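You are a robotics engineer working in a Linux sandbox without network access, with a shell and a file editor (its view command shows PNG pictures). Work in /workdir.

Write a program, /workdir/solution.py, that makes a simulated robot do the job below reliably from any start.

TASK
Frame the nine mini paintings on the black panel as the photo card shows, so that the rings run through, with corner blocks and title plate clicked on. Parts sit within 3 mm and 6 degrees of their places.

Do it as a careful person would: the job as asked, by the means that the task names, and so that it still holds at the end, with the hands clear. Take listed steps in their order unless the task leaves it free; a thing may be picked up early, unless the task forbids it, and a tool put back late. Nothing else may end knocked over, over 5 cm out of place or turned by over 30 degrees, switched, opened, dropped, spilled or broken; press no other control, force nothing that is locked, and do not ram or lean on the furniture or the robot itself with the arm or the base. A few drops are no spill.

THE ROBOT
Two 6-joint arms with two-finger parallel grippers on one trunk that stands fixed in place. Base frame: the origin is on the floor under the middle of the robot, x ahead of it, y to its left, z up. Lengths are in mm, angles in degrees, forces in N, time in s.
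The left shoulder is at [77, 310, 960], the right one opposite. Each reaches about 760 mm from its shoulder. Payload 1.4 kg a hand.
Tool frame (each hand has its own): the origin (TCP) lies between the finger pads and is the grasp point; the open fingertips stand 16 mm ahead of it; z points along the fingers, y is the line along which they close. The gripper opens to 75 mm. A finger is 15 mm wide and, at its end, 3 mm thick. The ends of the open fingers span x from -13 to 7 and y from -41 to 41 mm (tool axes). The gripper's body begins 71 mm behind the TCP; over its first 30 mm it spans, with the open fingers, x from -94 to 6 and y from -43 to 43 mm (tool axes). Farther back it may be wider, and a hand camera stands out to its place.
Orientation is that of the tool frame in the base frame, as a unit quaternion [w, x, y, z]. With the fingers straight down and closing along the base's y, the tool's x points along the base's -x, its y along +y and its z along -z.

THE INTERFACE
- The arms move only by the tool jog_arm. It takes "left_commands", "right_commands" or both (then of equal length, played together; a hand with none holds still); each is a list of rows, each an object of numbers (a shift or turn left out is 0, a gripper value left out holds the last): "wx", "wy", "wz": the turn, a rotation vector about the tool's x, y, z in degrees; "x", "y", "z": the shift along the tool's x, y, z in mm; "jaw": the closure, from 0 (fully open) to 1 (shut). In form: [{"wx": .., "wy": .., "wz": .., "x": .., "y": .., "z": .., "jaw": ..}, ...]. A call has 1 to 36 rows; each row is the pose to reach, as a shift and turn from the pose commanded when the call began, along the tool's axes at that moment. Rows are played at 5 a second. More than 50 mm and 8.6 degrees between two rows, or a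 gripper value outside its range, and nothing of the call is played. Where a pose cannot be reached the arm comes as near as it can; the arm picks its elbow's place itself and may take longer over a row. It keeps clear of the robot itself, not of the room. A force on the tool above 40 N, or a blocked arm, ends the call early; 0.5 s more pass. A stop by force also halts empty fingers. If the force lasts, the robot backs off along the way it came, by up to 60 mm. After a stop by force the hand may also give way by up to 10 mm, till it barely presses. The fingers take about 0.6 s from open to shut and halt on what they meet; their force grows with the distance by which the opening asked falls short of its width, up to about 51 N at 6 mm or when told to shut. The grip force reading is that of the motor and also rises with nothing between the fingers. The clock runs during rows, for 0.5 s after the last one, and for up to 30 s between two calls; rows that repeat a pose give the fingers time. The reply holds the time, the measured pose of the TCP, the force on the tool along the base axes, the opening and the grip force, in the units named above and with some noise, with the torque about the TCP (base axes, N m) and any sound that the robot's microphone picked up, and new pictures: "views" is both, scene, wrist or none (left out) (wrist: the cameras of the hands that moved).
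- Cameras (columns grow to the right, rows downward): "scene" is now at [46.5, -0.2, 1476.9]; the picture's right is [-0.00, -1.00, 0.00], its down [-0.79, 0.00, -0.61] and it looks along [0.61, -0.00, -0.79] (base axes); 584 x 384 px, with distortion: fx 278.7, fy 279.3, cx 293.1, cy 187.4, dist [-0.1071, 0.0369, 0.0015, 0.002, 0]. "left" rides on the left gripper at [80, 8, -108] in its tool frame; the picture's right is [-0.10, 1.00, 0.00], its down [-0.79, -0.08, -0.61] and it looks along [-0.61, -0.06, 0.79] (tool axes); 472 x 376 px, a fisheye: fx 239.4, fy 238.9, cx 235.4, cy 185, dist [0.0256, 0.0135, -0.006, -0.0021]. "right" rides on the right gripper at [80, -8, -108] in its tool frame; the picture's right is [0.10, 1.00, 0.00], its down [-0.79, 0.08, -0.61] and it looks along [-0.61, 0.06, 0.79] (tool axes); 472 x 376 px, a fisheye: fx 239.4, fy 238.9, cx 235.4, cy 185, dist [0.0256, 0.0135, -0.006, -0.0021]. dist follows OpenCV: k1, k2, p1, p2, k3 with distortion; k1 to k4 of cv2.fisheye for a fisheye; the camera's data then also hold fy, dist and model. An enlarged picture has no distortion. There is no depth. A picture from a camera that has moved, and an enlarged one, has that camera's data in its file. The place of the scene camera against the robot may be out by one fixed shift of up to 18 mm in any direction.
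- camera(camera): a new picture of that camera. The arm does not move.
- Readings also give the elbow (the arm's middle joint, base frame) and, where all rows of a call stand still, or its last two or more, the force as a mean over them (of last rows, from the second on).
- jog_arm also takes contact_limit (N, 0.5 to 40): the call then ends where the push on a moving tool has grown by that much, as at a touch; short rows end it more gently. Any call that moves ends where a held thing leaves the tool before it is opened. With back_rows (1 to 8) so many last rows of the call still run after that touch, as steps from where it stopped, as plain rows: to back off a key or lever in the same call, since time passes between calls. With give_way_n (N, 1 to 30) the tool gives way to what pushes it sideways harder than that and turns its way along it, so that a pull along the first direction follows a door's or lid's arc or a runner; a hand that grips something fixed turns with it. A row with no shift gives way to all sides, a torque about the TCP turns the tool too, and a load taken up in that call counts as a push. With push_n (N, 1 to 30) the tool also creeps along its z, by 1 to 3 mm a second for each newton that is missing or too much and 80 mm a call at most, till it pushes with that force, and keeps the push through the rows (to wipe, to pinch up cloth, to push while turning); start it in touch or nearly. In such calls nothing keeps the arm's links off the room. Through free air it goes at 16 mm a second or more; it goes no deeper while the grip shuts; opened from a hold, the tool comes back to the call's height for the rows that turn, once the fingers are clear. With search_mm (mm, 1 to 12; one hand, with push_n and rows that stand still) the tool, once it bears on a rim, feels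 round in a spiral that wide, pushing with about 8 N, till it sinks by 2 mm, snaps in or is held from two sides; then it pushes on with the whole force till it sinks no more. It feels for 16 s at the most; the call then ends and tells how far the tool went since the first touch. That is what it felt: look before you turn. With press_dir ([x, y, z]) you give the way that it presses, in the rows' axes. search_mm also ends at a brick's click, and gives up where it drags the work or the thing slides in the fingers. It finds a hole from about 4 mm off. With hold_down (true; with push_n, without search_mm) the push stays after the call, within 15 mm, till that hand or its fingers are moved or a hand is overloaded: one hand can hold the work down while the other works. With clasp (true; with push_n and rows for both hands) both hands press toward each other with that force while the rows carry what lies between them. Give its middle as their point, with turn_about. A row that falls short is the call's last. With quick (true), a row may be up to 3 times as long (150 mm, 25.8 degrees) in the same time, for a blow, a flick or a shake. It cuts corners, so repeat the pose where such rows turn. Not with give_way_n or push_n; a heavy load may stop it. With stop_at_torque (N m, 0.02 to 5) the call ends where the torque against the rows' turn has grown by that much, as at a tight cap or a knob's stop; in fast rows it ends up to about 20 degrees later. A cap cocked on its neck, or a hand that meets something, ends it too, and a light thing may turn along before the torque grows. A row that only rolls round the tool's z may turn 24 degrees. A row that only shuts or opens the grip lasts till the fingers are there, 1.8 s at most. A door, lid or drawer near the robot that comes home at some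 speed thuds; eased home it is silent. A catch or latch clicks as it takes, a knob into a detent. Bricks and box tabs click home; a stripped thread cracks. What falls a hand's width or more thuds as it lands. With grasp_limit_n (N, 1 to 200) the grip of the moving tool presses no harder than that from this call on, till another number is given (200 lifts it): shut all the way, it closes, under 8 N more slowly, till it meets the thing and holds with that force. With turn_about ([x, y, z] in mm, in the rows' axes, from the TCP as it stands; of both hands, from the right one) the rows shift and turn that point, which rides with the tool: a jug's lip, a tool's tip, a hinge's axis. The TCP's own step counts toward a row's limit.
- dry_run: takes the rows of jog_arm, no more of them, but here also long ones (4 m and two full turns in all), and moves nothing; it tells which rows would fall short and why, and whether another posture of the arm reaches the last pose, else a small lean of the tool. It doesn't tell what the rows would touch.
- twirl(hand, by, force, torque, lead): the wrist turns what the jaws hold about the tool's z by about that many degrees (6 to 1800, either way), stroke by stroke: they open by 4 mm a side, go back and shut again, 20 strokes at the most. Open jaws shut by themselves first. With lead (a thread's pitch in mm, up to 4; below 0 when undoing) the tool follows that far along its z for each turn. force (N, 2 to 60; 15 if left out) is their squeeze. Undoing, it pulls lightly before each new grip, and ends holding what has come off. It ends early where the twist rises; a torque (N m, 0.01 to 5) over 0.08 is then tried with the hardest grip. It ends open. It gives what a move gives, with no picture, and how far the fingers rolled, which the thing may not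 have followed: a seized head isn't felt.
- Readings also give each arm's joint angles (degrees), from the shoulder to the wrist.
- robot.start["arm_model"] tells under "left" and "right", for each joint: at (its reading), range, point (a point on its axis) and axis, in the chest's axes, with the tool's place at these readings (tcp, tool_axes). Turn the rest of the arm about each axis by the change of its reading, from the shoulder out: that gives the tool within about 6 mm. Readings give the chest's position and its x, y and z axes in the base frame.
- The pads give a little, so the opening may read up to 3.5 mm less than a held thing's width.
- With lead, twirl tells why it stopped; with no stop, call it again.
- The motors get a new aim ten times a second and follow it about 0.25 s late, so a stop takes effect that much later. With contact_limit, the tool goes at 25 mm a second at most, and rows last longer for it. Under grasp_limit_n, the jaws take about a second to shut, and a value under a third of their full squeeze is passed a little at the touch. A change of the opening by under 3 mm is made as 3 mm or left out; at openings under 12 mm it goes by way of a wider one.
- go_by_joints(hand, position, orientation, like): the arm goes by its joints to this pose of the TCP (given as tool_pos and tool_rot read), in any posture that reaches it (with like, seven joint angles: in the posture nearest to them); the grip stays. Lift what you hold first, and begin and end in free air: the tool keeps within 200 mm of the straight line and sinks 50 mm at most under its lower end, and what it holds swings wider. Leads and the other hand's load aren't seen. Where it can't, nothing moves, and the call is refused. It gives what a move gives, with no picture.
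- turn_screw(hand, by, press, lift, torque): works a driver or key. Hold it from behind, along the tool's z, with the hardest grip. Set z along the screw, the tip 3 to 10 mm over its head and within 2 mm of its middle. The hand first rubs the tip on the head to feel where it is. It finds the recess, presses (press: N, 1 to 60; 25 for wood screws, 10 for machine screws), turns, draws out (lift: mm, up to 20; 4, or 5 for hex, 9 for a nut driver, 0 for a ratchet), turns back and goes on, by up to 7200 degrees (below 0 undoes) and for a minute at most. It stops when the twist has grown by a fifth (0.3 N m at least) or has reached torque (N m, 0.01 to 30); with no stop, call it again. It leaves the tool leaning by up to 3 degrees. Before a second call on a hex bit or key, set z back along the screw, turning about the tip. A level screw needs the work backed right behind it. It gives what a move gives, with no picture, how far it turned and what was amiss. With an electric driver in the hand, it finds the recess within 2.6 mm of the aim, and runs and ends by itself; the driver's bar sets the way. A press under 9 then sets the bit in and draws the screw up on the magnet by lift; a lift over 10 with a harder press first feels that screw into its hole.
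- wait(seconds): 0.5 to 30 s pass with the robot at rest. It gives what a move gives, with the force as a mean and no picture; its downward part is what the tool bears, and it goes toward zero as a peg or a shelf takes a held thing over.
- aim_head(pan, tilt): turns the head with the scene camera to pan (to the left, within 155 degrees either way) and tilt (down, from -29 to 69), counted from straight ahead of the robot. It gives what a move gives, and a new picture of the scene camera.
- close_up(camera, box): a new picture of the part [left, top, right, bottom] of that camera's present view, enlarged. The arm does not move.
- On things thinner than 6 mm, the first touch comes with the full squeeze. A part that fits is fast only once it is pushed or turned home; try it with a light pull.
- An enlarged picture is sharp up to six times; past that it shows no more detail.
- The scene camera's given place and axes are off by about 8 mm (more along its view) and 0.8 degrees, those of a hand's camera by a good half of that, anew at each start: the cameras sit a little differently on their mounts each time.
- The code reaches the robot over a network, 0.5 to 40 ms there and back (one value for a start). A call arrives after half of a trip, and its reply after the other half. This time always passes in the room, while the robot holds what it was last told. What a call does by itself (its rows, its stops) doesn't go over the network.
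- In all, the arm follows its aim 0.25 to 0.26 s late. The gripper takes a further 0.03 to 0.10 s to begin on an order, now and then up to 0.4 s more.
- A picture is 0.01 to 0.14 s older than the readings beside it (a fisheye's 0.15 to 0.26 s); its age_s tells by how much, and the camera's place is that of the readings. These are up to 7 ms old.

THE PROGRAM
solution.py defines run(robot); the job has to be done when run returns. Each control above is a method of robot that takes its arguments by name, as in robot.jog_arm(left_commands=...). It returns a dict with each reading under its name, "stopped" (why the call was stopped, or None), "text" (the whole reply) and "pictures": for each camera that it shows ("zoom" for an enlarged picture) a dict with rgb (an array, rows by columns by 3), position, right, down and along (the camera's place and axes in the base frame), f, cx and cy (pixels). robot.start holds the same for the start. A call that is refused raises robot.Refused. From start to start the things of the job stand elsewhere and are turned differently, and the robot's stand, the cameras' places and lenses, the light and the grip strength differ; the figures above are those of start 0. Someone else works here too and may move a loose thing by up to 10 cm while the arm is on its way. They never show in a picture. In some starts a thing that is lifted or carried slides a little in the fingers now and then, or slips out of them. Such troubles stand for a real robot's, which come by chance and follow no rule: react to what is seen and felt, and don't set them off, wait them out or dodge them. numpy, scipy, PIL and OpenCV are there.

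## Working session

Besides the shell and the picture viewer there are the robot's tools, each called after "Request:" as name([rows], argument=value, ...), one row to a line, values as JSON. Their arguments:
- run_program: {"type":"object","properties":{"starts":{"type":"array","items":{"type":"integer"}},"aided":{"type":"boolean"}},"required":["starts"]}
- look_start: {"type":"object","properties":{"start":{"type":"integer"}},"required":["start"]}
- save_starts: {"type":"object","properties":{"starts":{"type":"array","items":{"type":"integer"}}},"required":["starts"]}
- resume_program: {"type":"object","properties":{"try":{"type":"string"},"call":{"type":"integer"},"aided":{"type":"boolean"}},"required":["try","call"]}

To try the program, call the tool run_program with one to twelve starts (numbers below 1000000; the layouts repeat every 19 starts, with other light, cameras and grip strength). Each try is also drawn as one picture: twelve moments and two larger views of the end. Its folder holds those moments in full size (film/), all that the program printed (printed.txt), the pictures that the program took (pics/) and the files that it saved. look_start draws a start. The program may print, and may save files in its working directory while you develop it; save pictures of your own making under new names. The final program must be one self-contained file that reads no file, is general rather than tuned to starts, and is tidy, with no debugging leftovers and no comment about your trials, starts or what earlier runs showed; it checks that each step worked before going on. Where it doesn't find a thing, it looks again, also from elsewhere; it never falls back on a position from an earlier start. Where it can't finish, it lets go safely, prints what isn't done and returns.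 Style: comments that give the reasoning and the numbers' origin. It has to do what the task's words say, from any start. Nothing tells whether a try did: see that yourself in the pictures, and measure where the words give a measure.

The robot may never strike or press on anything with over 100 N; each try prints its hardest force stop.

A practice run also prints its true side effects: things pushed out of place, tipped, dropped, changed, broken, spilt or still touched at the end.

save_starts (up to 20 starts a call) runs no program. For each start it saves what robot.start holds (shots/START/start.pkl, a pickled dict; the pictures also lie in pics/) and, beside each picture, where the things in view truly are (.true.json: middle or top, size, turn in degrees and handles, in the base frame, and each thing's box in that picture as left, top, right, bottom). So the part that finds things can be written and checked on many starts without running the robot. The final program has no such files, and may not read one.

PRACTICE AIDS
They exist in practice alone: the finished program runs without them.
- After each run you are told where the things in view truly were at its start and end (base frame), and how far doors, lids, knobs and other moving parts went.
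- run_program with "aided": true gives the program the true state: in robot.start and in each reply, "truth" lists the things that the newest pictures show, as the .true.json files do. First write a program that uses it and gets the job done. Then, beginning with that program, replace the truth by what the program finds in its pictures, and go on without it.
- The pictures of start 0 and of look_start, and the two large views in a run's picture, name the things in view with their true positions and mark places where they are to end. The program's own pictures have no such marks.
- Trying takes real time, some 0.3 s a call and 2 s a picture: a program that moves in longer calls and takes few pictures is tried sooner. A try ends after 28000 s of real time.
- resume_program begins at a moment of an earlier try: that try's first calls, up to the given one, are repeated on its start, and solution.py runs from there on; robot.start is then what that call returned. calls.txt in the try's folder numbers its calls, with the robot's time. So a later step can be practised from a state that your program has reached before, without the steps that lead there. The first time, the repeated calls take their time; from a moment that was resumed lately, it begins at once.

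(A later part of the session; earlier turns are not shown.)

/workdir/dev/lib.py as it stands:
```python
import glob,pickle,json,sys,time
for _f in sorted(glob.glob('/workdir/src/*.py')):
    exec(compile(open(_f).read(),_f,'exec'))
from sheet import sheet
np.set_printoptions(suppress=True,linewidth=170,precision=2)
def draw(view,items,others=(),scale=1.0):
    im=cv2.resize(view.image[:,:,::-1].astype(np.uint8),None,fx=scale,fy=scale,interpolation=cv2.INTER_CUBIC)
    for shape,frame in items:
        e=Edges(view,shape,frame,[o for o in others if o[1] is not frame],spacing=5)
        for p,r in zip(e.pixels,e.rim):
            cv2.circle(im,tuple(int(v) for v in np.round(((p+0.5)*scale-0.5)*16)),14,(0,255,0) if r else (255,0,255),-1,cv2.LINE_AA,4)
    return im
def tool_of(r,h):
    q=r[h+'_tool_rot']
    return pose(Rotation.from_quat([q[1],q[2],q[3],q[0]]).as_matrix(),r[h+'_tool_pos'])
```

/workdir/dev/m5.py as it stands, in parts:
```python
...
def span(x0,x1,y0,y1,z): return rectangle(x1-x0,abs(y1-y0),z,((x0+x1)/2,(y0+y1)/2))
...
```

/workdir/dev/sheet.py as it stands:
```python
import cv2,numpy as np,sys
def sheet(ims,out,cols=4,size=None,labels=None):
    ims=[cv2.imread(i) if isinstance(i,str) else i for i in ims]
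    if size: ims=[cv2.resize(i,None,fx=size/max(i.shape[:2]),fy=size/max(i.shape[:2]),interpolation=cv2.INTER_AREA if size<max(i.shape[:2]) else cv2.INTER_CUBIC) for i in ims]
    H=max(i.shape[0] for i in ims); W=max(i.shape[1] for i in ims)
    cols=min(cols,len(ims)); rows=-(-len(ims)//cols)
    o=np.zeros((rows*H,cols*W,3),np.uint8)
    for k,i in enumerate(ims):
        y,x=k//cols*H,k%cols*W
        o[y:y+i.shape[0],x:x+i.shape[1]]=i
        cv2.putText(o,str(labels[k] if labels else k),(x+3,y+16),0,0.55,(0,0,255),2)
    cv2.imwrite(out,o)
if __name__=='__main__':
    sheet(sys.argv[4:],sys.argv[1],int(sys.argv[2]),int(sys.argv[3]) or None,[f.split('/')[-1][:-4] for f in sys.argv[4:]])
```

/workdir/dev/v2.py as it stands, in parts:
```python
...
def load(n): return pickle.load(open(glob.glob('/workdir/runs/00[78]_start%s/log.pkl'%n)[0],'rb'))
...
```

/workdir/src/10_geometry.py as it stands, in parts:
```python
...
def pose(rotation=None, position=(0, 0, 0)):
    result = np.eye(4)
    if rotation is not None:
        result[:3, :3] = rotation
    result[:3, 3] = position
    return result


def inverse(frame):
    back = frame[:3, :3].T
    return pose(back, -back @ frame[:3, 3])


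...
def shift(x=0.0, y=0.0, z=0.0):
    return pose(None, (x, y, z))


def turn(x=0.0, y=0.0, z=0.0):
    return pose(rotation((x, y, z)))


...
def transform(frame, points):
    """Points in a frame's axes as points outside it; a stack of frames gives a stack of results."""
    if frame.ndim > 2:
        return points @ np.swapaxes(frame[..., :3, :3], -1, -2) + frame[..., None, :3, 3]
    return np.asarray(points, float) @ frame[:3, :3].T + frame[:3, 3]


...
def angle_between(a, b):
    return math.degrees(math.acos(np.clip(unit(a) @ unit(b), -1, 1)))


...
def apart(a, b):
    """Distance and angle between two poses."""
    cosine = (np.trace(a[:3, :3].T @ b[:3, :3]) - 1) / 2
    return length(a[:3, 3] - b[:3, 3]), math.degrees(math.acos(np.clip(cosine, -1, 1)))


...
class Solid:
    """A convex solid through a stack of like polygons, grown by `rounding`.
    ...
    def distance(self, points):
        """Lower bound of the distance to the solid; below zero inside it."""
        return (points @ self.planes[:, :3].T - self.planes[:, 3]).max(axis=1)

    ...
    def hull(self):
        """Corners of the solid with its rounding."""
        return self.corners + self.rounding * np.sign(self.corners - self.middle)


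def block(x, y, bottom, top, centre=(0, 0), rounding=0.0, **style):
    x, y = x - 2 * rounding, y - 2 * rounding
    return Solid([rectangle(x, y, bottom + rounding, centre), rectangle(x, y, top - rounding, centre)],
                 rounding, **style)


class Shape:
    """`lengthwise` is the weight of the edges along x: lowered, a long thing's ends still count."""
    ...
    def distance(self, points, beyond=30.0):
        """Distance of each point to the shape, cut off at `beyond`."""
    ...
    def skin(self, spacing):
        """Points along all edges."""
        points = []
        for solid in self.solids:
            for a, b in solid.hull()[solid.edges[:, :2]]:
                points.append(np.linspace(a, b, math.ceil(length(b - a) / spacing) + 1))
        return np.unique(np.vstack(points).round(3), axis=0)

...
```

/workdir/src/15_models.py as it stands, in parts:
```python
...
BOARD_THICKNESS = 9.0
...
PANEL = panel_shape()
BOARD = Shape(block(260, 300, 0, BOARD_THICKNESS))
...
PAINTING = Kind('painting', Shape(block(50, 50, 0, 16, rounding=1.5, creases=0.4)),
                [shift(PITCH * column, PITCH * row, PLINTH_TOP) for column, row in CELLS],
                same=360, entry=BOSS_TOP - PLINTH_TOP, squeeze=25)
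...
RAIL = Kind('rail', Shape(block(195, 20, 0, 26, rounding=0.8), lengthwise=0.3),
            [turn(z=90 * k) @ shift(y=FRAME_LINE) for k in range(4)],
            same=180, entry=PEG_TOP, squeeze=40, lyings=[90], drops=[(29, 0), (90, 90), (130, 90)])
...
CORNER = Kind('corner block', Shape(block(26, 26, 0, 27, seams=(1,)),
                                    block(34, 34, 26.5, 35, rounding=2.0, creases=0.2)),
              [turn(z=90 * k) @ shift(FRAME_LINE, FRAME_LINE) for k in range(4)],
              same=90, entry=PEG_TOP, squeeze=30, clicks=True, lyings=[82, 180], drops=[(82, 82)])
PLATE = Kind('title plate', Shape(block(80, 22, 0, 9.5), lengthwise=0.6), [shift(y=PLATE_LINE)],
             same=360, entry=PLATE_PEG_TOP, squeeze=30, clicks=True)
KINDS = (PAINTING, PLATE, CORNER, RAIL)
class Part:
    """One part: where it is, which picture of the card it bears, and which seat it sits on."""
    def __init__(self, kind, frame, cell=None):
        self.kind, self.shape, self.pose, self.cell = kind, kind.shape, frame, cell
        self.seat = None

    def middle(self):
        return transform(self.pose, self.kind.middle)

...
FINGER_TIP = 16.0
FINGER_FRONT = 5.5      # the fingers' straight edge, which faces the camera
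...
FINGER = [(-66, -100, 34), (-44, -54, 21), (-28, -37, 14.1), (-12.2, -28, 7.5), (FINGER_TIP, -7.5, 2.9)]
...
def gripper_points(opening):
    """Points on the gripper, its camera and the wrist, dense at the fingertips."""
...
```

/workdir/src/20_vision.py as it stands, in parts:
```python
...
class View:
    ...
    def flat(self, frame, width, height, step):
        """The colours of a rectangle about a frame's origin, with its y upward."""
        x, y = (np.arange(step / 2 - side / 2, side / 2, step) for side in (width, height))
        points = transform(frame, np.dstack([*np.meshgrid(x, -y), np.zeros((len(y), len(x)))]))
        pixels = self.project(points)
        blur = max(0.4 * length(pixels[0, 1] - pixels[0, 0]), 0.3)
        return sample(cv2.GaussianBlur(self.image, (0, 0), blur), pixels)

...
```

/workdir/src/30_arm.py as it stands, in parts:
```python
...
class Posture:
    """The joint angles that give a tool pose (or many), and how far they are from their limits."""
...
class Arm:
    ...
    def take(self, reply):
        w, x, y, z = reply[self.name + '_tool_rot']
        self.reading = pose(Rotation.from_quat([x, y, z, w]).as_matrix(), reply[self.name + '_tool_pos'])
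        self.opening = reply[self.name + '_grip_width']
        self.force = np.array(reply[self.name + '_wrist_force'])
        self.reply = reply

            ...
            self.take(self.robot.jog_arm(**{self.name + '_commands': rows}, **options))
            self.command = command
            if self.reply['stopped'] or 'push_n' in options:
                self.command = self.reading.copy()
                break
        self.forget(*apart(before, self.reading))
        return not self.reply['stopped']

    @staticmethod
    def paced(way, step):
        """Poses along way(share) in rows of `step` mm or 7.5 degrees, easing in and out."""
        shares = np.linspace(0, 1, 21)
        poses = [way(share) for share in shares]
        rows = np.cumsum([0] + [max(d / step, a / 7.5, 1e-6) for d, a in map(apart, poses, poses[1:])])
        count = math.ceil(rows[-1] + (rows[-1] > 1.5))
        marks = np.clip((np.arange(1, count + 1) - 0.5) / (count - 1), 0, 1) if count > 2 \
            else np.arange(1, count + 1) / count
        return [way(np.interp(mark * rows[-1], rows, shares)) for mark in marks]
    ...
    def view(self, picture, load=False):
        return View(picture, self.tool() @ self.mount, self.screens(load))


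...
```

```bash
cd /workdir && cat > src/50_plan.py <<'E'
# ----------------------------------------------------------------------------
# Planning: which hand takes a part how, and where it has to be set down on
# the way. Costs are in rough units of risk; a fresh grip costs REGRIP.
# ----------------------------------------------------------------------------

REGRIP = 4.0
HOVER = 40.0            # a hand has to reach this far above each grip, too
LEANS = np.arange(-40, 56, 5)
CORNER_DROP = 6.5       # a corner block is let go this high, before the fingertips meet the rails


class Grasp:
    """A tool pose in a thing's frame. A lean above zero lowers the camera."""

    def __init__(self, frame, width, lean, cost=0.0, fit_to_seat=True):
        self.frame, self.width, self.lean, self.cost, self.fit_to_seat = frame, width, lean, cost, fit_to_seat


def pinch(height, depth, floor, lean):
    """The tool with its tips `depth` past a point on the z axis, but no lower than `floor`."""
    sin, cos = abs(math.sin(math.radians(lean))), math.cos(math.radians(lean))
    half = (FINGER_FRONT - FINGER[-1][1]) / 2
    if cos > 0.3:
        depth = min(depth, (height - floor - half * sin) / cos)
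    return shift(z=height) @ turn(y=180 - lean) @ shift(half - FINGER_FRONT, 0, depth - FINGER_TIP)


def all_grasps():
    """Grips across the middle for exact work, and off the middle for things at the end of the reach."""
    grasps = {kind: [] for kind in KINDS}
    for lean in LEANS:
        for yaw, offset in itertools.product((0, 90, 180, 270), (0, -16)):
            frame = turn(z=yaw) @ shift(offset) @ pinch(9.5, 7, 3.5, lean)
            grasps[PAINTING].append(Grasp(frame, 50, lean, abs(offset) / 8, offset == 0))
        for yaw, offset in itertools.product((0, 180), (0, -26)):
            frame = turn(z=yaw) @ shift(offset) @ pinch(6, 5, 2, lean)
            grasps[PLATE].append(Grasp(frame, 22, lean, abs(offset) / 12, offset == 0))
        # 25 mm off the middle of a rail, its near end comes into the camera's view.
        for yaw, offset in itertools.product((0, 180), (-80, -55, -25, 15, 55, 80)):
            frame = turn(z=yaw) @ shift(offset) @ pinch(19, 6, 10, lean)
            cost = abs(offset + 25) / 50 + (offset / 60) ** 2
            grasps[RAIL].append(Grasp(frame, 20, lean, cost))
            if abs(lean) <= 30 and lean % 10 == 0:  # for a rail on its side, or upside down
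                along = turn(z=yaw) @ shift(offset)
                sideways = shift(z=13) @ turn(x=-90) @ along @ pinch(6, 4, 0.5, lean)
                grasps[RAIL] += [Grasp(sideways, 26, lean, cost, False),
                                 Grasp(turn(x=180) @ along @ pinch(-4, 5, -10, lean), 20, lean, cost, False)]
    for lean, yaw in itertools.product(range(-175, 181, 5), (0, 90, 180, 270)):
        if lean % 10 == 0 or abs(lean) < 60:
            grasps[CORNER].append(Grasp(turn(z=yaw) @ pinch(30.75, 9, 0, lean), 34, lean, 0, lean >= -45))
        if 30 <= lean < 60:
            grasps[CORNER].append(Grasp(turn(z=yaw) @ shift(-10) @ pinch(30.75, 9, 0, lean), 34, lean, 1.5, False))
    return grasps


GRASPS = all_grasps()


@functools.lru_cache(maxsize=None)
def hand_points(opening):
    """The fingers' ends, whose place is well known, and the rest of the hand."""
    points = gripper_points(opening)
    return points[points[:, 2] > -30], points[points[:, 2] <= -30]


def clear_of(terrain, tools, opening, margin):
    """Whether the hand can come down to these poses. Its body needs more room than its tips."""
    tips, body = (transform(tools, points) for points in hand_points(round(opening)))
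    return (terrain.gap(tips, margin) > 0) & (terrain.gap(body, 3 + 3 * margin) > 4 * margin)


def crowding(terrain, tools, width):
    """Nothing where 8 mm are free beside each finger, too much where there are not even 3."""
    return np.where(clear_of(terrain, tools, width + 6, 1), 1.2 * ~clear_of(terrain, tools, width + 16, 3), np.inf)


def strain(arm, tools):
    """The cost of these poses for an arm: near its limits it cannot correct its aim."""
    read = shift(*-arm.errors[10:13]) @ tools
    room = np.minimum(Posture(arm.base, read).room, Posture(arm.base, shift(z=HOVER) @ read).room + 2)
    lean = np.degrees(np.arccos(np.clip(-tools[..., 2, 2], -1, 1)))
    return np.where(room < 3, np.inf, np.maximum(14 - room, 0) ** 2 / 40 + (lean / 30) ** 2)


def grasp_costs(arms, terrain, frame, grasps):
    """The cost of each grasp on a thing at this pose, one row for each arm."""
    tools = frame @ np.array([grasp.frame for grasp in grasps])
    costs = np.array([strain(arm, tools) for arm in arms])
    widths = np.array([grasp.width for grasp in grasps])
    for width in set(widths):
        some = np.flatnonzero((widths == width) & (costs < np.inf).any(axis=0))
        costs[:, some] += crowding(terrain, tools[some], width)
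    return costs


class Step:
    """One pick and put. The goal is given in the panel's frame if it is a seat."""

    def __init__(self, cost, part, arm=None, grasp=None, goal=None, seat=None, rest=None):
        self.cost, self.part, self.arm, self.grasp = cost, part, arm, grasp
        self.goal, self.seat, self.rest = goal, seat, rest


class Spots:
    """Level places with room around them, and the ways to set one part down there."""

    def __init__(self, arms, bench, part, kept_free):
        kind, self.arms, self.grasps = part.kind, arms, GRASPS[part.kind]
        self.terrain, taken = bench.terrain(part), Terrain(bench.things(part) + kept_free, bench.level)
        places = table_grid(0, 35).reshape(-1, 3)
        places = places[bench.within(places, 45) & (places[:, 0] < 640)]
        self.held, self.rest = [], []
        for (held, rest), yaw in itertools.product(kind.drops, range(0, 360, 30)):
            held, rest = (self.grounded(kind, turn(z=yaw) @ frame) for frame in (held, rest))
            points = places[:, None] + transform(held, kind.skin[::3])
            level = taken.at(points, -6).min(axis=1)
            fine = ((taken.at(points, 9).max(axis=1) < level + 0.5) & (level < bench.level + BOARD_THICKNESS + 0.5)
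                    & bench.within(points, 12).all(axis=1))
            for (x, y, _), z in zip(places[fine], level[fine]):
                self.held.append(shift(x, y, z) @ held)
                self.rest.append(shift(x, y, z) @ rest)
        self.put, self.take = (self.rough_costs(frames) for frames in (self.held, self.rest))
        self.checked = set()

    @staticmethod
    def grounded(kind, frame):
        frame = frame @ shift(*-kind.middle)
        return shift(z=-transform(frame, kind.skin)[:, 2].min()) @ frame

    def rough_costs(self, frames):
        """Costs by place, arm and grasp, with only the table top in the way."""
        grips = np.array([grasp.frame for grasp in self.grasps])
        bodies = np.array([transform(grasp.frame, hand_points(grasp.width + 6)[1]) for grasp in self.grasps])
        costs = np.full((len(frames), len(self.arms), len(grips)), np.inf, np.float32)
        for tilt, indices in itertools.groupby(range(len(frames)), lambda index: tuple(frames[index][2, :3].round(3))):
            some, able = np.array(list(indices)), np.flatnonzero((bodies @ tilt).min(axis=1) > -20)
            for chunk in np.array_split(some, 1 + len(some) // 400):
                tools = np.array([frames[index] for index in chunk])[:, None] @ grips[able]
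                for row, arm in enumerate(self.arms):
                    costs[chunk[:, None], row, able] = strain(arm, tools)
        return costs

    def check(self, index):
        """Puts the true costs of a place in for its rough ones. Tells whether that was done before."""
        if index in self.checked:
            return True
        self.checked.add(index)
        self.put[index], self.take[index] = (grasp_costs(self.arms, self.terrain, frames[index], self.grasps)
                                             for frames in (self.held, self.rest))
        return False

    def route(self, first, last, stops):
        """The cheapest way with this many stops: its cost, and its first arm, grasp and place.

        `first` and `last` hold the costs of taking the part and of seating it, by arm and
        grasp. Without `last` the way ends at its last stop.
        """
        own = np.array([grasp.cost for grasp in self.grasps], np.float32)
        while self.held:
            ahead, choices = last, []
            for _ in range(stops):
                takes = self.take + own + (0 if ahead is None else np.float32(ahead))
                takes = takes.reshape(len(takes), -1)
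                onward = self.put + takes.min(axis=1)[:, None, None] + REGRIP
                ahead = onward.min(axis=0)
                choices.append((onward.argmin(axis=0), takes.argmin(axis=1)))
            total = first + ahead
            grip, places = total.argmin(), []
            if total.min() == np.inf:
                break
            for place_for, grip_for in reversed(choices):
                places.append(place_for.flat[grip])
                grip = grip_for[places[-1]]
            if all([self.check(place) for place in places]):
                return (total.min(), *np.unravel_index(total.argmin(), total.shape), places[0])
        return np.inf, 0, 0, None


class Planner:
    """The next step for the bench as it stands."""

    def __init__(self, bench, arms, kept_free=()):
        self.bench, self.arms, self.kept_free = bench, arms, list(kept_free)
        self.terrain, self.seatings = bench.terrain(), {}
        # Seats are judged with the frame finished, so that the order of the work blocks none.
        beside = [(part.shape, part.pose) for part in bench.parts if not bench.on_panel(part)]
        seated = [(kind.shape, bench.panel @ seat) for kind in KINDS for seat in kind.seats]
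        self.finished = Terrain(bench.fixtures() + beside + seated, bench.level)

    def takings(self, part):
        grasps = GRASPS[part.kind]
        costs = grasp_costs(self.arms, self.terrain, part.pose, grasps) + [grasp.cost for grasp in grasps]
        for arm, frame in part.failures:  # what has failed is not the first choice again
            near = [apart(frame, part.pose @ grasp.frame)[1] < 12 for grasp in grasps]
            costs[self.arms.index(arm)] += 1.5 * np.array(near)
        return costs

    def seating(self, kind, seat):
        """The ways in which a part fits this seat: (costs by arm and grasp, seat, pose)."""
        if (kind, seat) not in self.seatings:
            grasps, lift = GRASPS[kind], shift(z=CORNER_DROP if kind is CORNER else 0)
            # The lower the camera, the flatter it sees the seat.
            extra = [(grasp.lean / (20 if grasp.lean > 0 else 35)) ** 2 if grasp.fit_to_seat and grasp.lean <= 35
                     else np.inf for grasp in grasps]
            frames = [kind.seats[seat] @ turn(z=yaw) for yaw in range(0, 360, kind.same)]
            self.seatings[kind, seat] = [
                (grasp_costs(self.arms, self.finished, lift @ self.bench.panel @ frame, grasps) + extra, seat, frame)
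                for frame in frames]
        return self.seatings[kind, seat]

    def endings(self, part):
        return [way for seat in self.bench.open_seats(part) for way in self.seating(part.kind, seat)]

    def direct(self, part):
        """The best way to bring a part to a seat with one grip."""
        first, best = self.takings(part), Step(np.inf, part)
        for last, seat, frame in self.endings(part):
            total = first + last
            if total.min() < best.cost:
                arm, grasp = np.unravel_index(total.argmin(), total.shape)
                best = Step(total.min(), part, self.arms[arm], GRASPS[part.kind][grasp], frame, seat)
        return best

    def staged(self, part, aside=False):
        """The first step of the best way by places on the table: to a seat, or only aside."""
        first, best = self.takings(part), Step(np.inf, part)
        last = None if aside else np.min([costs for costs, _, _ in self.endings(part)], axis=0)
        if first.min() < np.inf and (aside or last.min() < np.inf):
            spots = Spots(self.arms, self.bench, part, self.kept_free)
            for stops in (1,) if aside else (1, 2, 3):
                if first.min() + stops * REGRIP < best.cost:
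                    cost, arm, grasp, place = spots.route(first, last, stops)
                    if cost < best.cost:
                        best = Step(cost, part, self.arms[arm], GRASPS[part.kind][grasp],
                                    spots.held[place], rest=spots.rest[place])
        return best

    def next_step(self, parts, aside=False):
        """The cheapest step for one of these parts, or None. The easy ones go first and make room."""
        for step in sorted(map(self.direct, parts), key=lambda step: step.cost):
            if step.cost > REGRIP + 1:
                step = min(step, self.staged(step.part, aside), key=lambda step: step.cost)
            if step.cost < np.inf:
                return step
        return None
E
python3 - <<'E'
p='/workdir/src/15_models.py'; s=open(p).read()
s=s.replace("        self.seat = None\n","        self.seat, self.failures = None, []\n")
open(p,'w').write(s)
p='/workdir/src/45_bench.py'; s=open(p).read()
s=s.replace('''    @staticmethod
    def lyings_near(''','''    def within(self, points, margin):
        """Which points are sure to be on the table: its sides lie beyond all that has been seen on it."""
        return (transform(inverse(self.edge), points)[..., 0] > margin) \\
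            & (points[..., 1] > self.span[0]) & (points[..., 1] < self.span[1])

    def on_panel(self, part):
        return PANEL.solids[0].distance(transform(inverse(self.panel), part.middle()[None]) * (1, 1, 0))[0] < 1

    def loose(self):
        return [part for part in self.parts if part.seat is None]

    def open_seats(self, part):
        """The seats that a part may take now. A corner block's cap covers the ends of two rails."""
        def taken(kind):
            return {other.seat for other in self.parts if other.kind is kind}
        seats = [part.cell] if part.kind is PAINTING else range(len(part.kind.seats))
        return [seat for seat in seats if seat not in taken(part.kind)
                and (part.kind is not CORNER or {seat, (seat - 1) % 4} <= taken(RAIL))]

    def move_panel(self, frame):
        for part in self.parts:
            if self.on_panel(part):
                part.pose = frame @ inverse(self.panel) @ part.pose
        self.panel = frame

    def station(self):
        """Where the panel is to lie for the work, and the room that it sweeps on the way there.

        The hands reach all seats upright once the middle pad is 400 mm ahead of the
        robot. The panel's rim may jut 10 mm over the table's edge; no seat does then.
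        """
        corners = transform(self.panel, PANEL.solids[0].hull()[:4])
        inward, sideways, _ = self.edge[:3, :3].T
        pull = min(((corners - self.edge[:3, 3]) @ inward).min() + 10, self.panel[0, 3] - 400)
        ground = Terrain([(BOARD, frame) for frame in self.boards], self.level)
        rim = transform(self.panel, Shape(PANEL.solids[0]).skin(10))
        while pull > 20:
            for aside in sorted(range(-40, 41, 5), key=abs):
                move = aside * sideways - pull * inward
                if ground.at(rim + move, 8).max() < self.level + 1:
                    outline = cv2.convexHull(np.float32(np.vstack([corners, corners + move])[:, :2]))[:, 0]
                    rings = [np.column_stack([outline, np.full(len(outline), self.level + z)]) for z in (0, 40)]
                    return shift(*move) @ self.panel, Shape(Solid(rings, rounding=5))
            pull -= 10
        return None, None

    @staticmethod
    def lyings_near(''')
s=s.replace('''        self.find_boards(survey)
''','''        self.find_boards(survey)
        sides = np.vstack([transform(frame, shape.corners) for shape, frame in self.fixtures()])[:, 1]
        self.span = [sides.min(), sides.max()]
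''')
s=s.replace('''                        missing -= 1
''','''                        self.span = [min(self.span[0], fit.pose[1, 3]), max(self.span[1], fit.pose[1, 3])]
                        missing -= 1
''')
open(p,'w').write(s)
E
cat > dev/p1.py <<'E'
from lib import *
BN=pickle.load(open('/workdir/dev/benches.pkl','rb')); K={k.name:k for k in KINDS}
class A:
    def __init__(s,n,y): s.name=n; s.base=np.array([60,y,960.]); s.errors=np.zeros(19)
arms=[A('L',300),A('R',-300)]
def bench(n):
    W,panel,edge,boards,stand,level,parts=BN[n]; B=Bench.__new__(Bench)
    B.panel=W@panel; B.edge=W@edge; B.boards=[W@b for b in boards]; B.stand=(Shape(block(312,312,-40,4,(0,152))),W@stand); B.level=740.
    B.parts=[Part(K[k],W@F,c) for k,F,c in parts]
    ys=np.r_[np.vstack([transform(f,s.corners) for s,f in B.fixtures()])[:,1],[p.pose[1,3] for p in B.parts]]; B.span=[ys.min(),ys.max()]
    return B
def do(B,s):
    p=s.part; o='%s%s %s%.0f%s'%(p.kind.name[:2],'' if p.cell is None else p.cell,s.arm.name,s.cost,'' if s.seat is not None else '>(%.0f,%.0f,t%.0f)'%(*s.goal[:2,3],angle_between(s.goal[:3,2],Z_AXIS)))
    if s.seat is None: p.pose=s.rest
    else: p.pose=B.panel@s.goal; p.seat=s.seat
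    return o
if __name__=='__main__':
  for n in map(int,sys.argv[1:] or range(19)):
    B=bench(n); o=[]; t0=time.time(); st,sw=B.station()
    while st is not None:
        bl=[p for p in B.loose() if not B.on_panel(p) and sw.distance(transform(p.pose,p.kind.skin)).min()<2]
        if not bl: o.append('PULL%s'%(st[:2,3].round(),)); B.move_panel(st); break
        s=Planner(B,arms,[(sw,np.eye(4))]).next_step(bl,True)
        if s is None: o.append('BLOCKED %s'%[str(p) for p in bl]); break
        o.append(do(B,s))
    while B.loose() and len(o)<45:
        s=Planner(B,arms).next_step([p for p in B.loose() if B.open_seats(p)])
        if s is None: o.append('STUCK %s'%[(str(p),p.pose[:2,3].round().tolist()) for p in B.loose() if B.open_seats(p)]); break
        o.append(do(B,s))
    print(n,'%.0fs'%(time.time()-t0),len(o),' '.join(o),flush=True)
E
cd dev && python3 p1.py
```

```text
0 7s 25 pa2 L4>(365,260,t0) PULL[453. -53.] pa6 L1 pa7 L1 pa3 L1 ra R1 ra R1 co R2 ra R2 pa8 L3 pa0 L4 pa5 L5 ra R6 co R5 pa4 L6 co R7>(365,-580,t0) co R0 pa1 L11>(400,190,t0) pa1 R5 pa2 L9>(365,190,t0) pa2 R5 ti R5>(365,-580,t0) ti R1 co R13>(400,155,t0) co L4
1 9s 18 pa7 L1 PULL[454. 114.] pa8 L1 pa0 L1 pa4 L1 ti R1 ra R1 ra R2 co R0 pa2 L2 pa1 L5 pa3 L7 ra L8 pa5 L14>(435,400,t0) pa5 L1 co R5>(365,-125,t0) co L1 STUCK [('painting 7', [346.0, 380.0]), ('rail', [543.0, -36.0])]
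2 5s 22 pa6 L1 ti L1 ra L1 PULL[400.  78.] pa5 L1 pa8 L1 pa0 L1 pa1 L1 ra R1 co R1 ra R1 co R0 pa4 L5 pa7 L6 ra R7 co R3 pa2 L10>(365,330,t0) pa2 L2 pa3 L12>(365,330,t0) pa3 L1 co R13>(365,-125,t0) co L1
3 4s 22 pa6 R1 PULL[400. -80.] ti R1 pa7 L1 ra R1 ra R1 co R0 ra R1 co R0 ra R1 co R0 pa4 L2 pa0 L2 pa8 L2 pa3 L4 pa1 L6 pa2 L6>(365,155,t0) pa2 R2 pa5 L9>(365,155,t0) pa5 R2 co R9>(330,155,t0) co L2
4 6s 21 ti R1 pa0 L4>(400,330,t0) ra R4>(470,-532,t90) PULL[447. -60.] pa6 L1 pa7 L1 ra R1 ra R1 co R0 ra R2 co R1 pa8 L3 pa0 L3 pa5 L7 pa4 L7>(365,435,t0) pa4 L3 pa1 L9>(400,155,t0) pa1 R5 pa2 L9>(400,155,t0) pa2 R5 STUCK [('painting 4', [620.0, 395.0]), ('rail', [470.0, -532.0])]
5 3s 23 pa7 L2 pa2 L4>(435,225,t0) PULL[401.  16.] pa0 L1 pa8 L1 pa4 L1 ti R1 pa5 L1 ra R1 ra R1 co R0 pa1 L1 pa2 L3 ra R3 co R3 pa3 L4 ra R4 pa6 L5>(365,225,t0) pa6 L1 co R10>(330,225,t0) co L0 co R8>(295,-475,t0) co R0
6 4s 21 pa6 R1 ra R1 PULL[ 400. -110.] ti R1 ra R1 ra R1 co R0 ra R1 co R0 pa5 R2 pa0 L3 pa8 L4 co R4 pa1 L6 pa3 L8>(330,225,t0) pa3 L1 pa2 L9>(330,155,t0) pa2 R2 co R18>(330,120,t0) co L2 STUCK [('painting 5', [422.0, 351.0]), ('painting 8', [281.0, 373.0])]
7 6s 25 pa4 L5 co L4>(365,540,t0) PULL[450.  73.] pa7 L1 pa8 L1 pa3 L1 pa6 L1 ti R1 pa5 L1 ra R1 ra R1 co L0 pa1 L3 pa2 L8>(400,260,t0) pa2 L3 pa0 L8>(400,330,t0) pa0 L1 ra R8>(435,-90,t0) ra L3 co R2 ra R10>(435,-90,t0) ra L6 co R2 co R9>(365,-90,t0) co L0
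8 5s 25 pa1 L5 ti L4>(400,470,t0) PULL[416.  70.] pa8 L1 pa7 L1 pa6 L1 pa5 L1 ra R1 ra R1 co R0 pa2 L3 pa0 L4 ra L7 co R2 ra R9>(365,-195,t0) ra L4 co R1 pa3 L9>(365,575,t0) pa3 L1 pa4 L10>(400,330,t0) pa4 L1 ti L5>(400,330,t0) ti L1 co R5>(365,-125,t0) co L1
9 4s 22 pa6 R1 PULL[ 454. -167.] ra R1 ra R1 co R0 pa1 R2 pa3 L5 pa7 L5>(400,85,t0) pa7 R1 pa8 L5>(400,85,t0) pa8 R1 pa0 L9>(400,85,t0) pa0 R1 pa5 L5>(400,85,t0) pa5 R1 pa4 R6>(400,-545,t0) pa4 R1 pa2 L6>(400,85,t0) pa2 R1 ti R7>(400,-510,t0) ti R1 STUCK [('rail', [725.0, -567.0]), ('rail', [330.0, -515.0])]
10 3s 19 pa6 R3 PULL[ 400. -111.] ti R1 pa7 R1 ra R1 ra R1 ra R1 co R0 co R2 pa4 L3 pa5 R3 pa0 L3 pa8 L3 pa1 L6 pa3 L7>(330,155,t0) pa3 L1 pa2 L9>(365,120,t0) pa2 R2 STUCK [('rail', [634.0, -353.0])]
11 4s 24 pa6 L2 pa0 L4>(365,365,t0) PULL[447. -11.] pa7 L1 pa3 L1 ra R1 ra R1 co R0 pa8 L2 pa0 L2 pa5 L3 ra R4 co R0 ra R8 co R1 pa2 L10>(400,-230,t0) pa2 R2 pa1 L12>(400,-230,t0) pa1 R3 pa4 L6>(400,225,t0) pa4 L2 co R7>(400,190,t0) co L1 STUCK [('title plate', [688.0, -393.0])]
12 3s 20 PULL[461.  46.] pa8 L1 pa7 L1 ra R1 ra R1 co R0 pa4 L2 pa5 L2 pa1 L3 pa6 L3 pa0 L4 ra R7 co R2 pa2 L13>(400,-265,t0) pa2 R3 ra R12>(435,266,t29) ra L5 co R8>(365,-195,t0) co L4 STUCK [('painting 4', [764.0, 279.0]), ('title plate', [339.0, -272.0]), ('corner block', [765.0, -162.0])]
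13 4s 18 co L4>(400,225,t0) BLOCKED ['painting 8'] ra R2 pa6 L2 ra R3 pa3 L5 pa8 L6>(365,-55,t0) pa8 R2 pa4 L11>(365,-55,t0) pa4 R7 pa5 L8>(365,-55,t0) pa5 R4 co R8>(400,-405,t0) co R0 ra R7>(365,-55,t0) ra L3 co L0 STUCK [('painting 3', [599.0, 173.0]), ('painting 8', [364.0, 145.0]), ('painting 2', [626.0, 277.0]), ('painting 1', [329.0, 259.0]), ('title plate', [383.0, -186.0]), ('rail', [532.0, -360.0])]
14 3s 22 ra L1 pa4 R4 PULL[400. -10.] pa8 L1 pa7 L1 ra R1 co R0 pa3 L1 pa6 L2 pa5 L2 pa1 L2 ra R2 co R0 ra R3 pa2 L4 ti R8>(330,-370,t0) ti R1 co R9>(339,-320,t82) co R5 co R8>(330,225,t0) co L0 STUCK [('painting 1', [727.0, 260.0])]
15 5s 23 pa6 L1 ti L3 co L4>(295,575,t0) PULL[400.  91.] pa7 L1 pa8 L1 pa5 L1 pa4 L1 pa2 L1 ra R1 ra R1 co L0 pa1 L2 pa3 L4 ra L6 co R2 ra R7>(400,-125,t0) ra L3 co R2 pa0 L9>(295,575,t0) pa0 L1 co R10>(330,-125,t0) co L0
16 4s 22 co L4>(365,190,t0) PULL[450.  16.] pa7 L1 pa4 L1 pa8 L1 pa3 L1 ra R1 ra R1 co R0 pa0 L2 pa1 L3 ra R6 co L0 pa2 L10>(400,295,t0) pa2 L5 pa6 L9>(400,260,t0) pa6 L1 pa5 L9>(435,-230,t0) pa5 R1 ti R5>(400,-335,t0) ti R1 STUCK [('rail', [570.0, -467.0])]
17 4s 22 PULL[447. 140.] pa8 L1 pa6 L1 ra L1 ra R2 pa2 L2 ti R2 pa3 L2 pa4 L2 ra R2 co R0 pa1 L14>(400,365,t0) pa1 L1 pa5 L10>(400,365,t0) pa5 L1 co R9>(374,-245,t82) co L5 ra R7>(400,-125,t0) ra L3 co R6>(365,-55,t0) co L0 STUCK [('painting 1', [332.0, 439.0]), ('painting 8', [752.0, 339.0]), ('corner block', [661.0, -31.0])]
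18 1s 16 pa2 R1 PULL[400. -60.] pa3 L1 ti R1 pa7 L1 ra R1 ra R1 co R0 ra R1 co R0 pa0 L2 pa4 L2 pa8 L2 pa5 L3 pa1 L4 STUCK [('painting 7', [279.0, 133.0]), ('rail', [300.0, -240.0])]
```

```bash
cd /workdir && python3 - <<'E'
p='/workdir/src/50_plan.py'; s=open(p).read()
s=s.replace('''        for yaw, offset in itertools.product((0, 90, 180, 270), (0, -16)):
            frame = turn(z=yaw) @ shift(offset) @ pinch(9.5, 7, 3.5, lean)
            grasps[PAINTING].append(Grasp(frame, 50, lean, abs(offset) / 8, offset == 0))
        for yaw, offset in itertools.product((0, 180), (0, -26)):
''','''        for yaw, (offset, floor, cost) in itertools.product((0, 90, 180, 270), ((0, 4, 0), (0, 9, 2), (-16, 4, 2))):
            frame = turn(z=yaw) @ shift(offset) @ pinch(9.5, 7, floor, lean)
            grasps[PAINTING].append(Grasp(frame, 50, lean, cost, offset == 0))
        for yaw, offset in itertools.product((0, 180), (0, -26, 26)):
''')
s=s.replace('''            held, rest = (self.grounded(kind, turn(z=yaw) @ frame) for frame in (held, rest))
''','''            room = 0 if np.allclose(held, rest) else 2.5  # for the finger under a part that is to tip over
            held, rest = (self.grounded(kind, turn(z=yaw) @ frame) for frame in (held, rest))
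''').replace("self.held.append(shift(x, y, z) @ held)","self.held.append(shift(x, y, z + room) @ held)")
s=s.replace("        self.terrain, self.seatings = bench.terrain(), {}\n","        self.seatings = {}\n")
s=s.replace('''        grasps = GRASPS[part.kind]
        costs = grasp_costs(self.arms, self.terrain, part.pose, grasps) + [grasp.cost for grasp in grasps]
''','''        grasps = GRASPS[part.kind]
        costs = grasp_costs(self.arms, self.bench.terrain(part), part.pose, grasps) + [grasp.cost for grasp in grasps]
''')
open(p,'w').write(s)
E
cd dev && python3 p1.py | sed -E 's/ (pa[0-9]|ra|co|ti) [LR][0-4]( |$)/ /g; s/ (pa[0-9]|ra|co|ti) [LR][0-4]( |$)/ /g'
```

```text
0 11s 25 pa2 L4>(365,260,t0) PULL[453. -53.] ra R1 pa8 L3 pa5 L5 ra R6 co R5 pa4 L6 co R7>(365,-580,t0) pa1 L11>(400,190,t0) pa1 R5 pa2 L9>(365,190,t0) pa2 R5 ti R5>(365,-580,t0) co R13>(400,155,t0) 
1 10s 24 PULL[454. 114.] pa6 L1 co R0 pa1 L5 pa3 L6 ra L8 pa5 L10>(400,470,t0) co R5>(365,-125,t0) ra L15>(467,370,t29) co R5>(365,-125,t0) co R11>(365,-125,t0) 
2 7s 22 PULL[400.  78.] pa1 L1 co R0 pa7 L6 ra R7 pa2 L10>(365,330,t0) pa3 L11>(365,330,t0) co R13>(365,-125,t0) 
3 5s 22 PULL[400. -80.] ra R1 ra R1 pa8 L2 pa1 L5 pa2 L6>(365,155,t0) pa5 L9>(365,155,t0) co R9>(330,155,t0) 
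4 9s 26 pa0 L4>(400,330,t0) ra R4>(470,-532,t90) PULL[447. -60.] ra R1 pa8 L3 pa5 L5 pa4 L7>(365,435,t0) pa1 L9>(400,155,t0) pa1 R5 pa2 L9>(400,155,t0) pa2 R5 ra R13>(432,-400,t29) co R9>(400,155,t0) 
5 5s 22 pa2 L4>(435,225,t0) PULL[401.  16.] ti R1 co R0 ra R3 co R10>(330,225,t0) co R8>(295,-475,t0) 
6 8s 23 PULL[ 400. -110.] co R0 pa0 L3 pa7 L5 pa1 L6 pa3 L8>(330,225,t0) pa4 L6>(365,155,t0) pa2 L9>(330,155,t0) co R18>(330,120,t0) 
7 7s 25 pa4 L5 co L4>(365,540,t0) PULL[450.  73.] pa6 L1 ra R1 pa2 L8>(400,260,t0) pa0 L8>(400,330,t0) ra R8>(435,-90,t0) ra R10>(435,-90,t0) ra L6 co R9>(365,-90,t0) 
8 6s 25 pa1 L5 ti L4>(400,470,t0) PULL[416.  70.] pa5 L1 pa2 L3 ra L7 ra R9>(365,-195,t0) pa3 L9>(365,575,t0) pa4 L10>(400,330,t0) ti L5>(400,330,t0) co R5>(365,-125,t0) 
9 6s 23 PULL[ 454. -167.] pa1 R1 pa3 L5 pa7 L5>(400,85,t0) pa8 L5>(400,85,t0) pa0 L9>(400,85,t0) pa5 L5>(400,85,t0) pa2 L6>(400,85,t0) ti R7>(365,-510,t0) STUCK [('rail', [725.0, -567.0])]
10 6s 19 PULL[ 400. -111.] ra R1 pa4 L3 pa1 L6 pa3 L7>(330,155,t0) pa2 L9>(365,120,t0) STUCK [('rail', [634.0, -353.0])]
11 7s 24 pa0 L4>(365,365,t0) PULL[447. -11.] ra R1 pa5 L3 ra R8 pa2 L10>(400,-230,t0) pa1 L11>(400,-230,t0) pa4 L6>(400,225,t0) co R7>(400,190,t0) STUCK [('title plate', [688.0, -393.0])]
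12 6s 21 PULL[461.  46.] ra R1 pa5 L2 ra R7 pa2 L11>(400,-265,t0) ra R12>(435,266,t29) ra L5 co R8>(365,-195,t0) STUCK [('painting 4', [764.0, 279.0]), ('corner block', [765.0, -162.0])]
13 9s 25 co L4>(400,190,t0) PULL[447. -10.] co L1 pa5 L3 pa0 L5 pa1 L5 ra R8 pa2 L10>(400,190,t0) pa2 R5 ti L9>(400,295,t0) co R8>(365,190,t0) co R11>(400,-405,t0) co R11>(365,190,t0) 
14 5s 22 PULL[400. -10.] co R0 pa1 L2 pa2 L4 ti R8>(330,-370,t0) co R9>(339,-320,t82) co R5 co R8>(330,225,t0) STUCK [('painting 1', [727.0, 260.0])]
15 6s 23 co L4>(295,575,t0) PULL[400.  91.] pa4 L1 ra R1 ra L6 ra R7>(400,-125,t0) pa0 L9>(295,575,t0) co R10>(330,-125,t0) 
16 11s 25 co L4>(365,190,t0) PULL[450.  16.] pa3 L1 pa0 L2 ra R6 pa6 L9>(400,295,t0) pa2 L10>(400,295,t0) pa2 L5 pa5 L9>(435,-230,t0) ti R5>(400,-335,t0) ra R25>(435,-300,t0) ra R6 STUCK [('corner block', [775.0, -380.0])]
17 6s 23 PULL[447. 140.] ra L1 ti R2 pa1 L14>(400,365,t0) pa5 L10>(400,365,t0) co R9>(374,-245,t82) co L5 ra R7>(400,-125,t0) co R6>(365,-55,t0) STUCK [('painting 8', [752.0, 339.0]), ('corner block', [661.0, -31.0])]
18 4s 20 PULL[400. -60.] pa6 L1 ra R1 pa8 L2 pa1 L4 co R9>(295,155,t0) 
```

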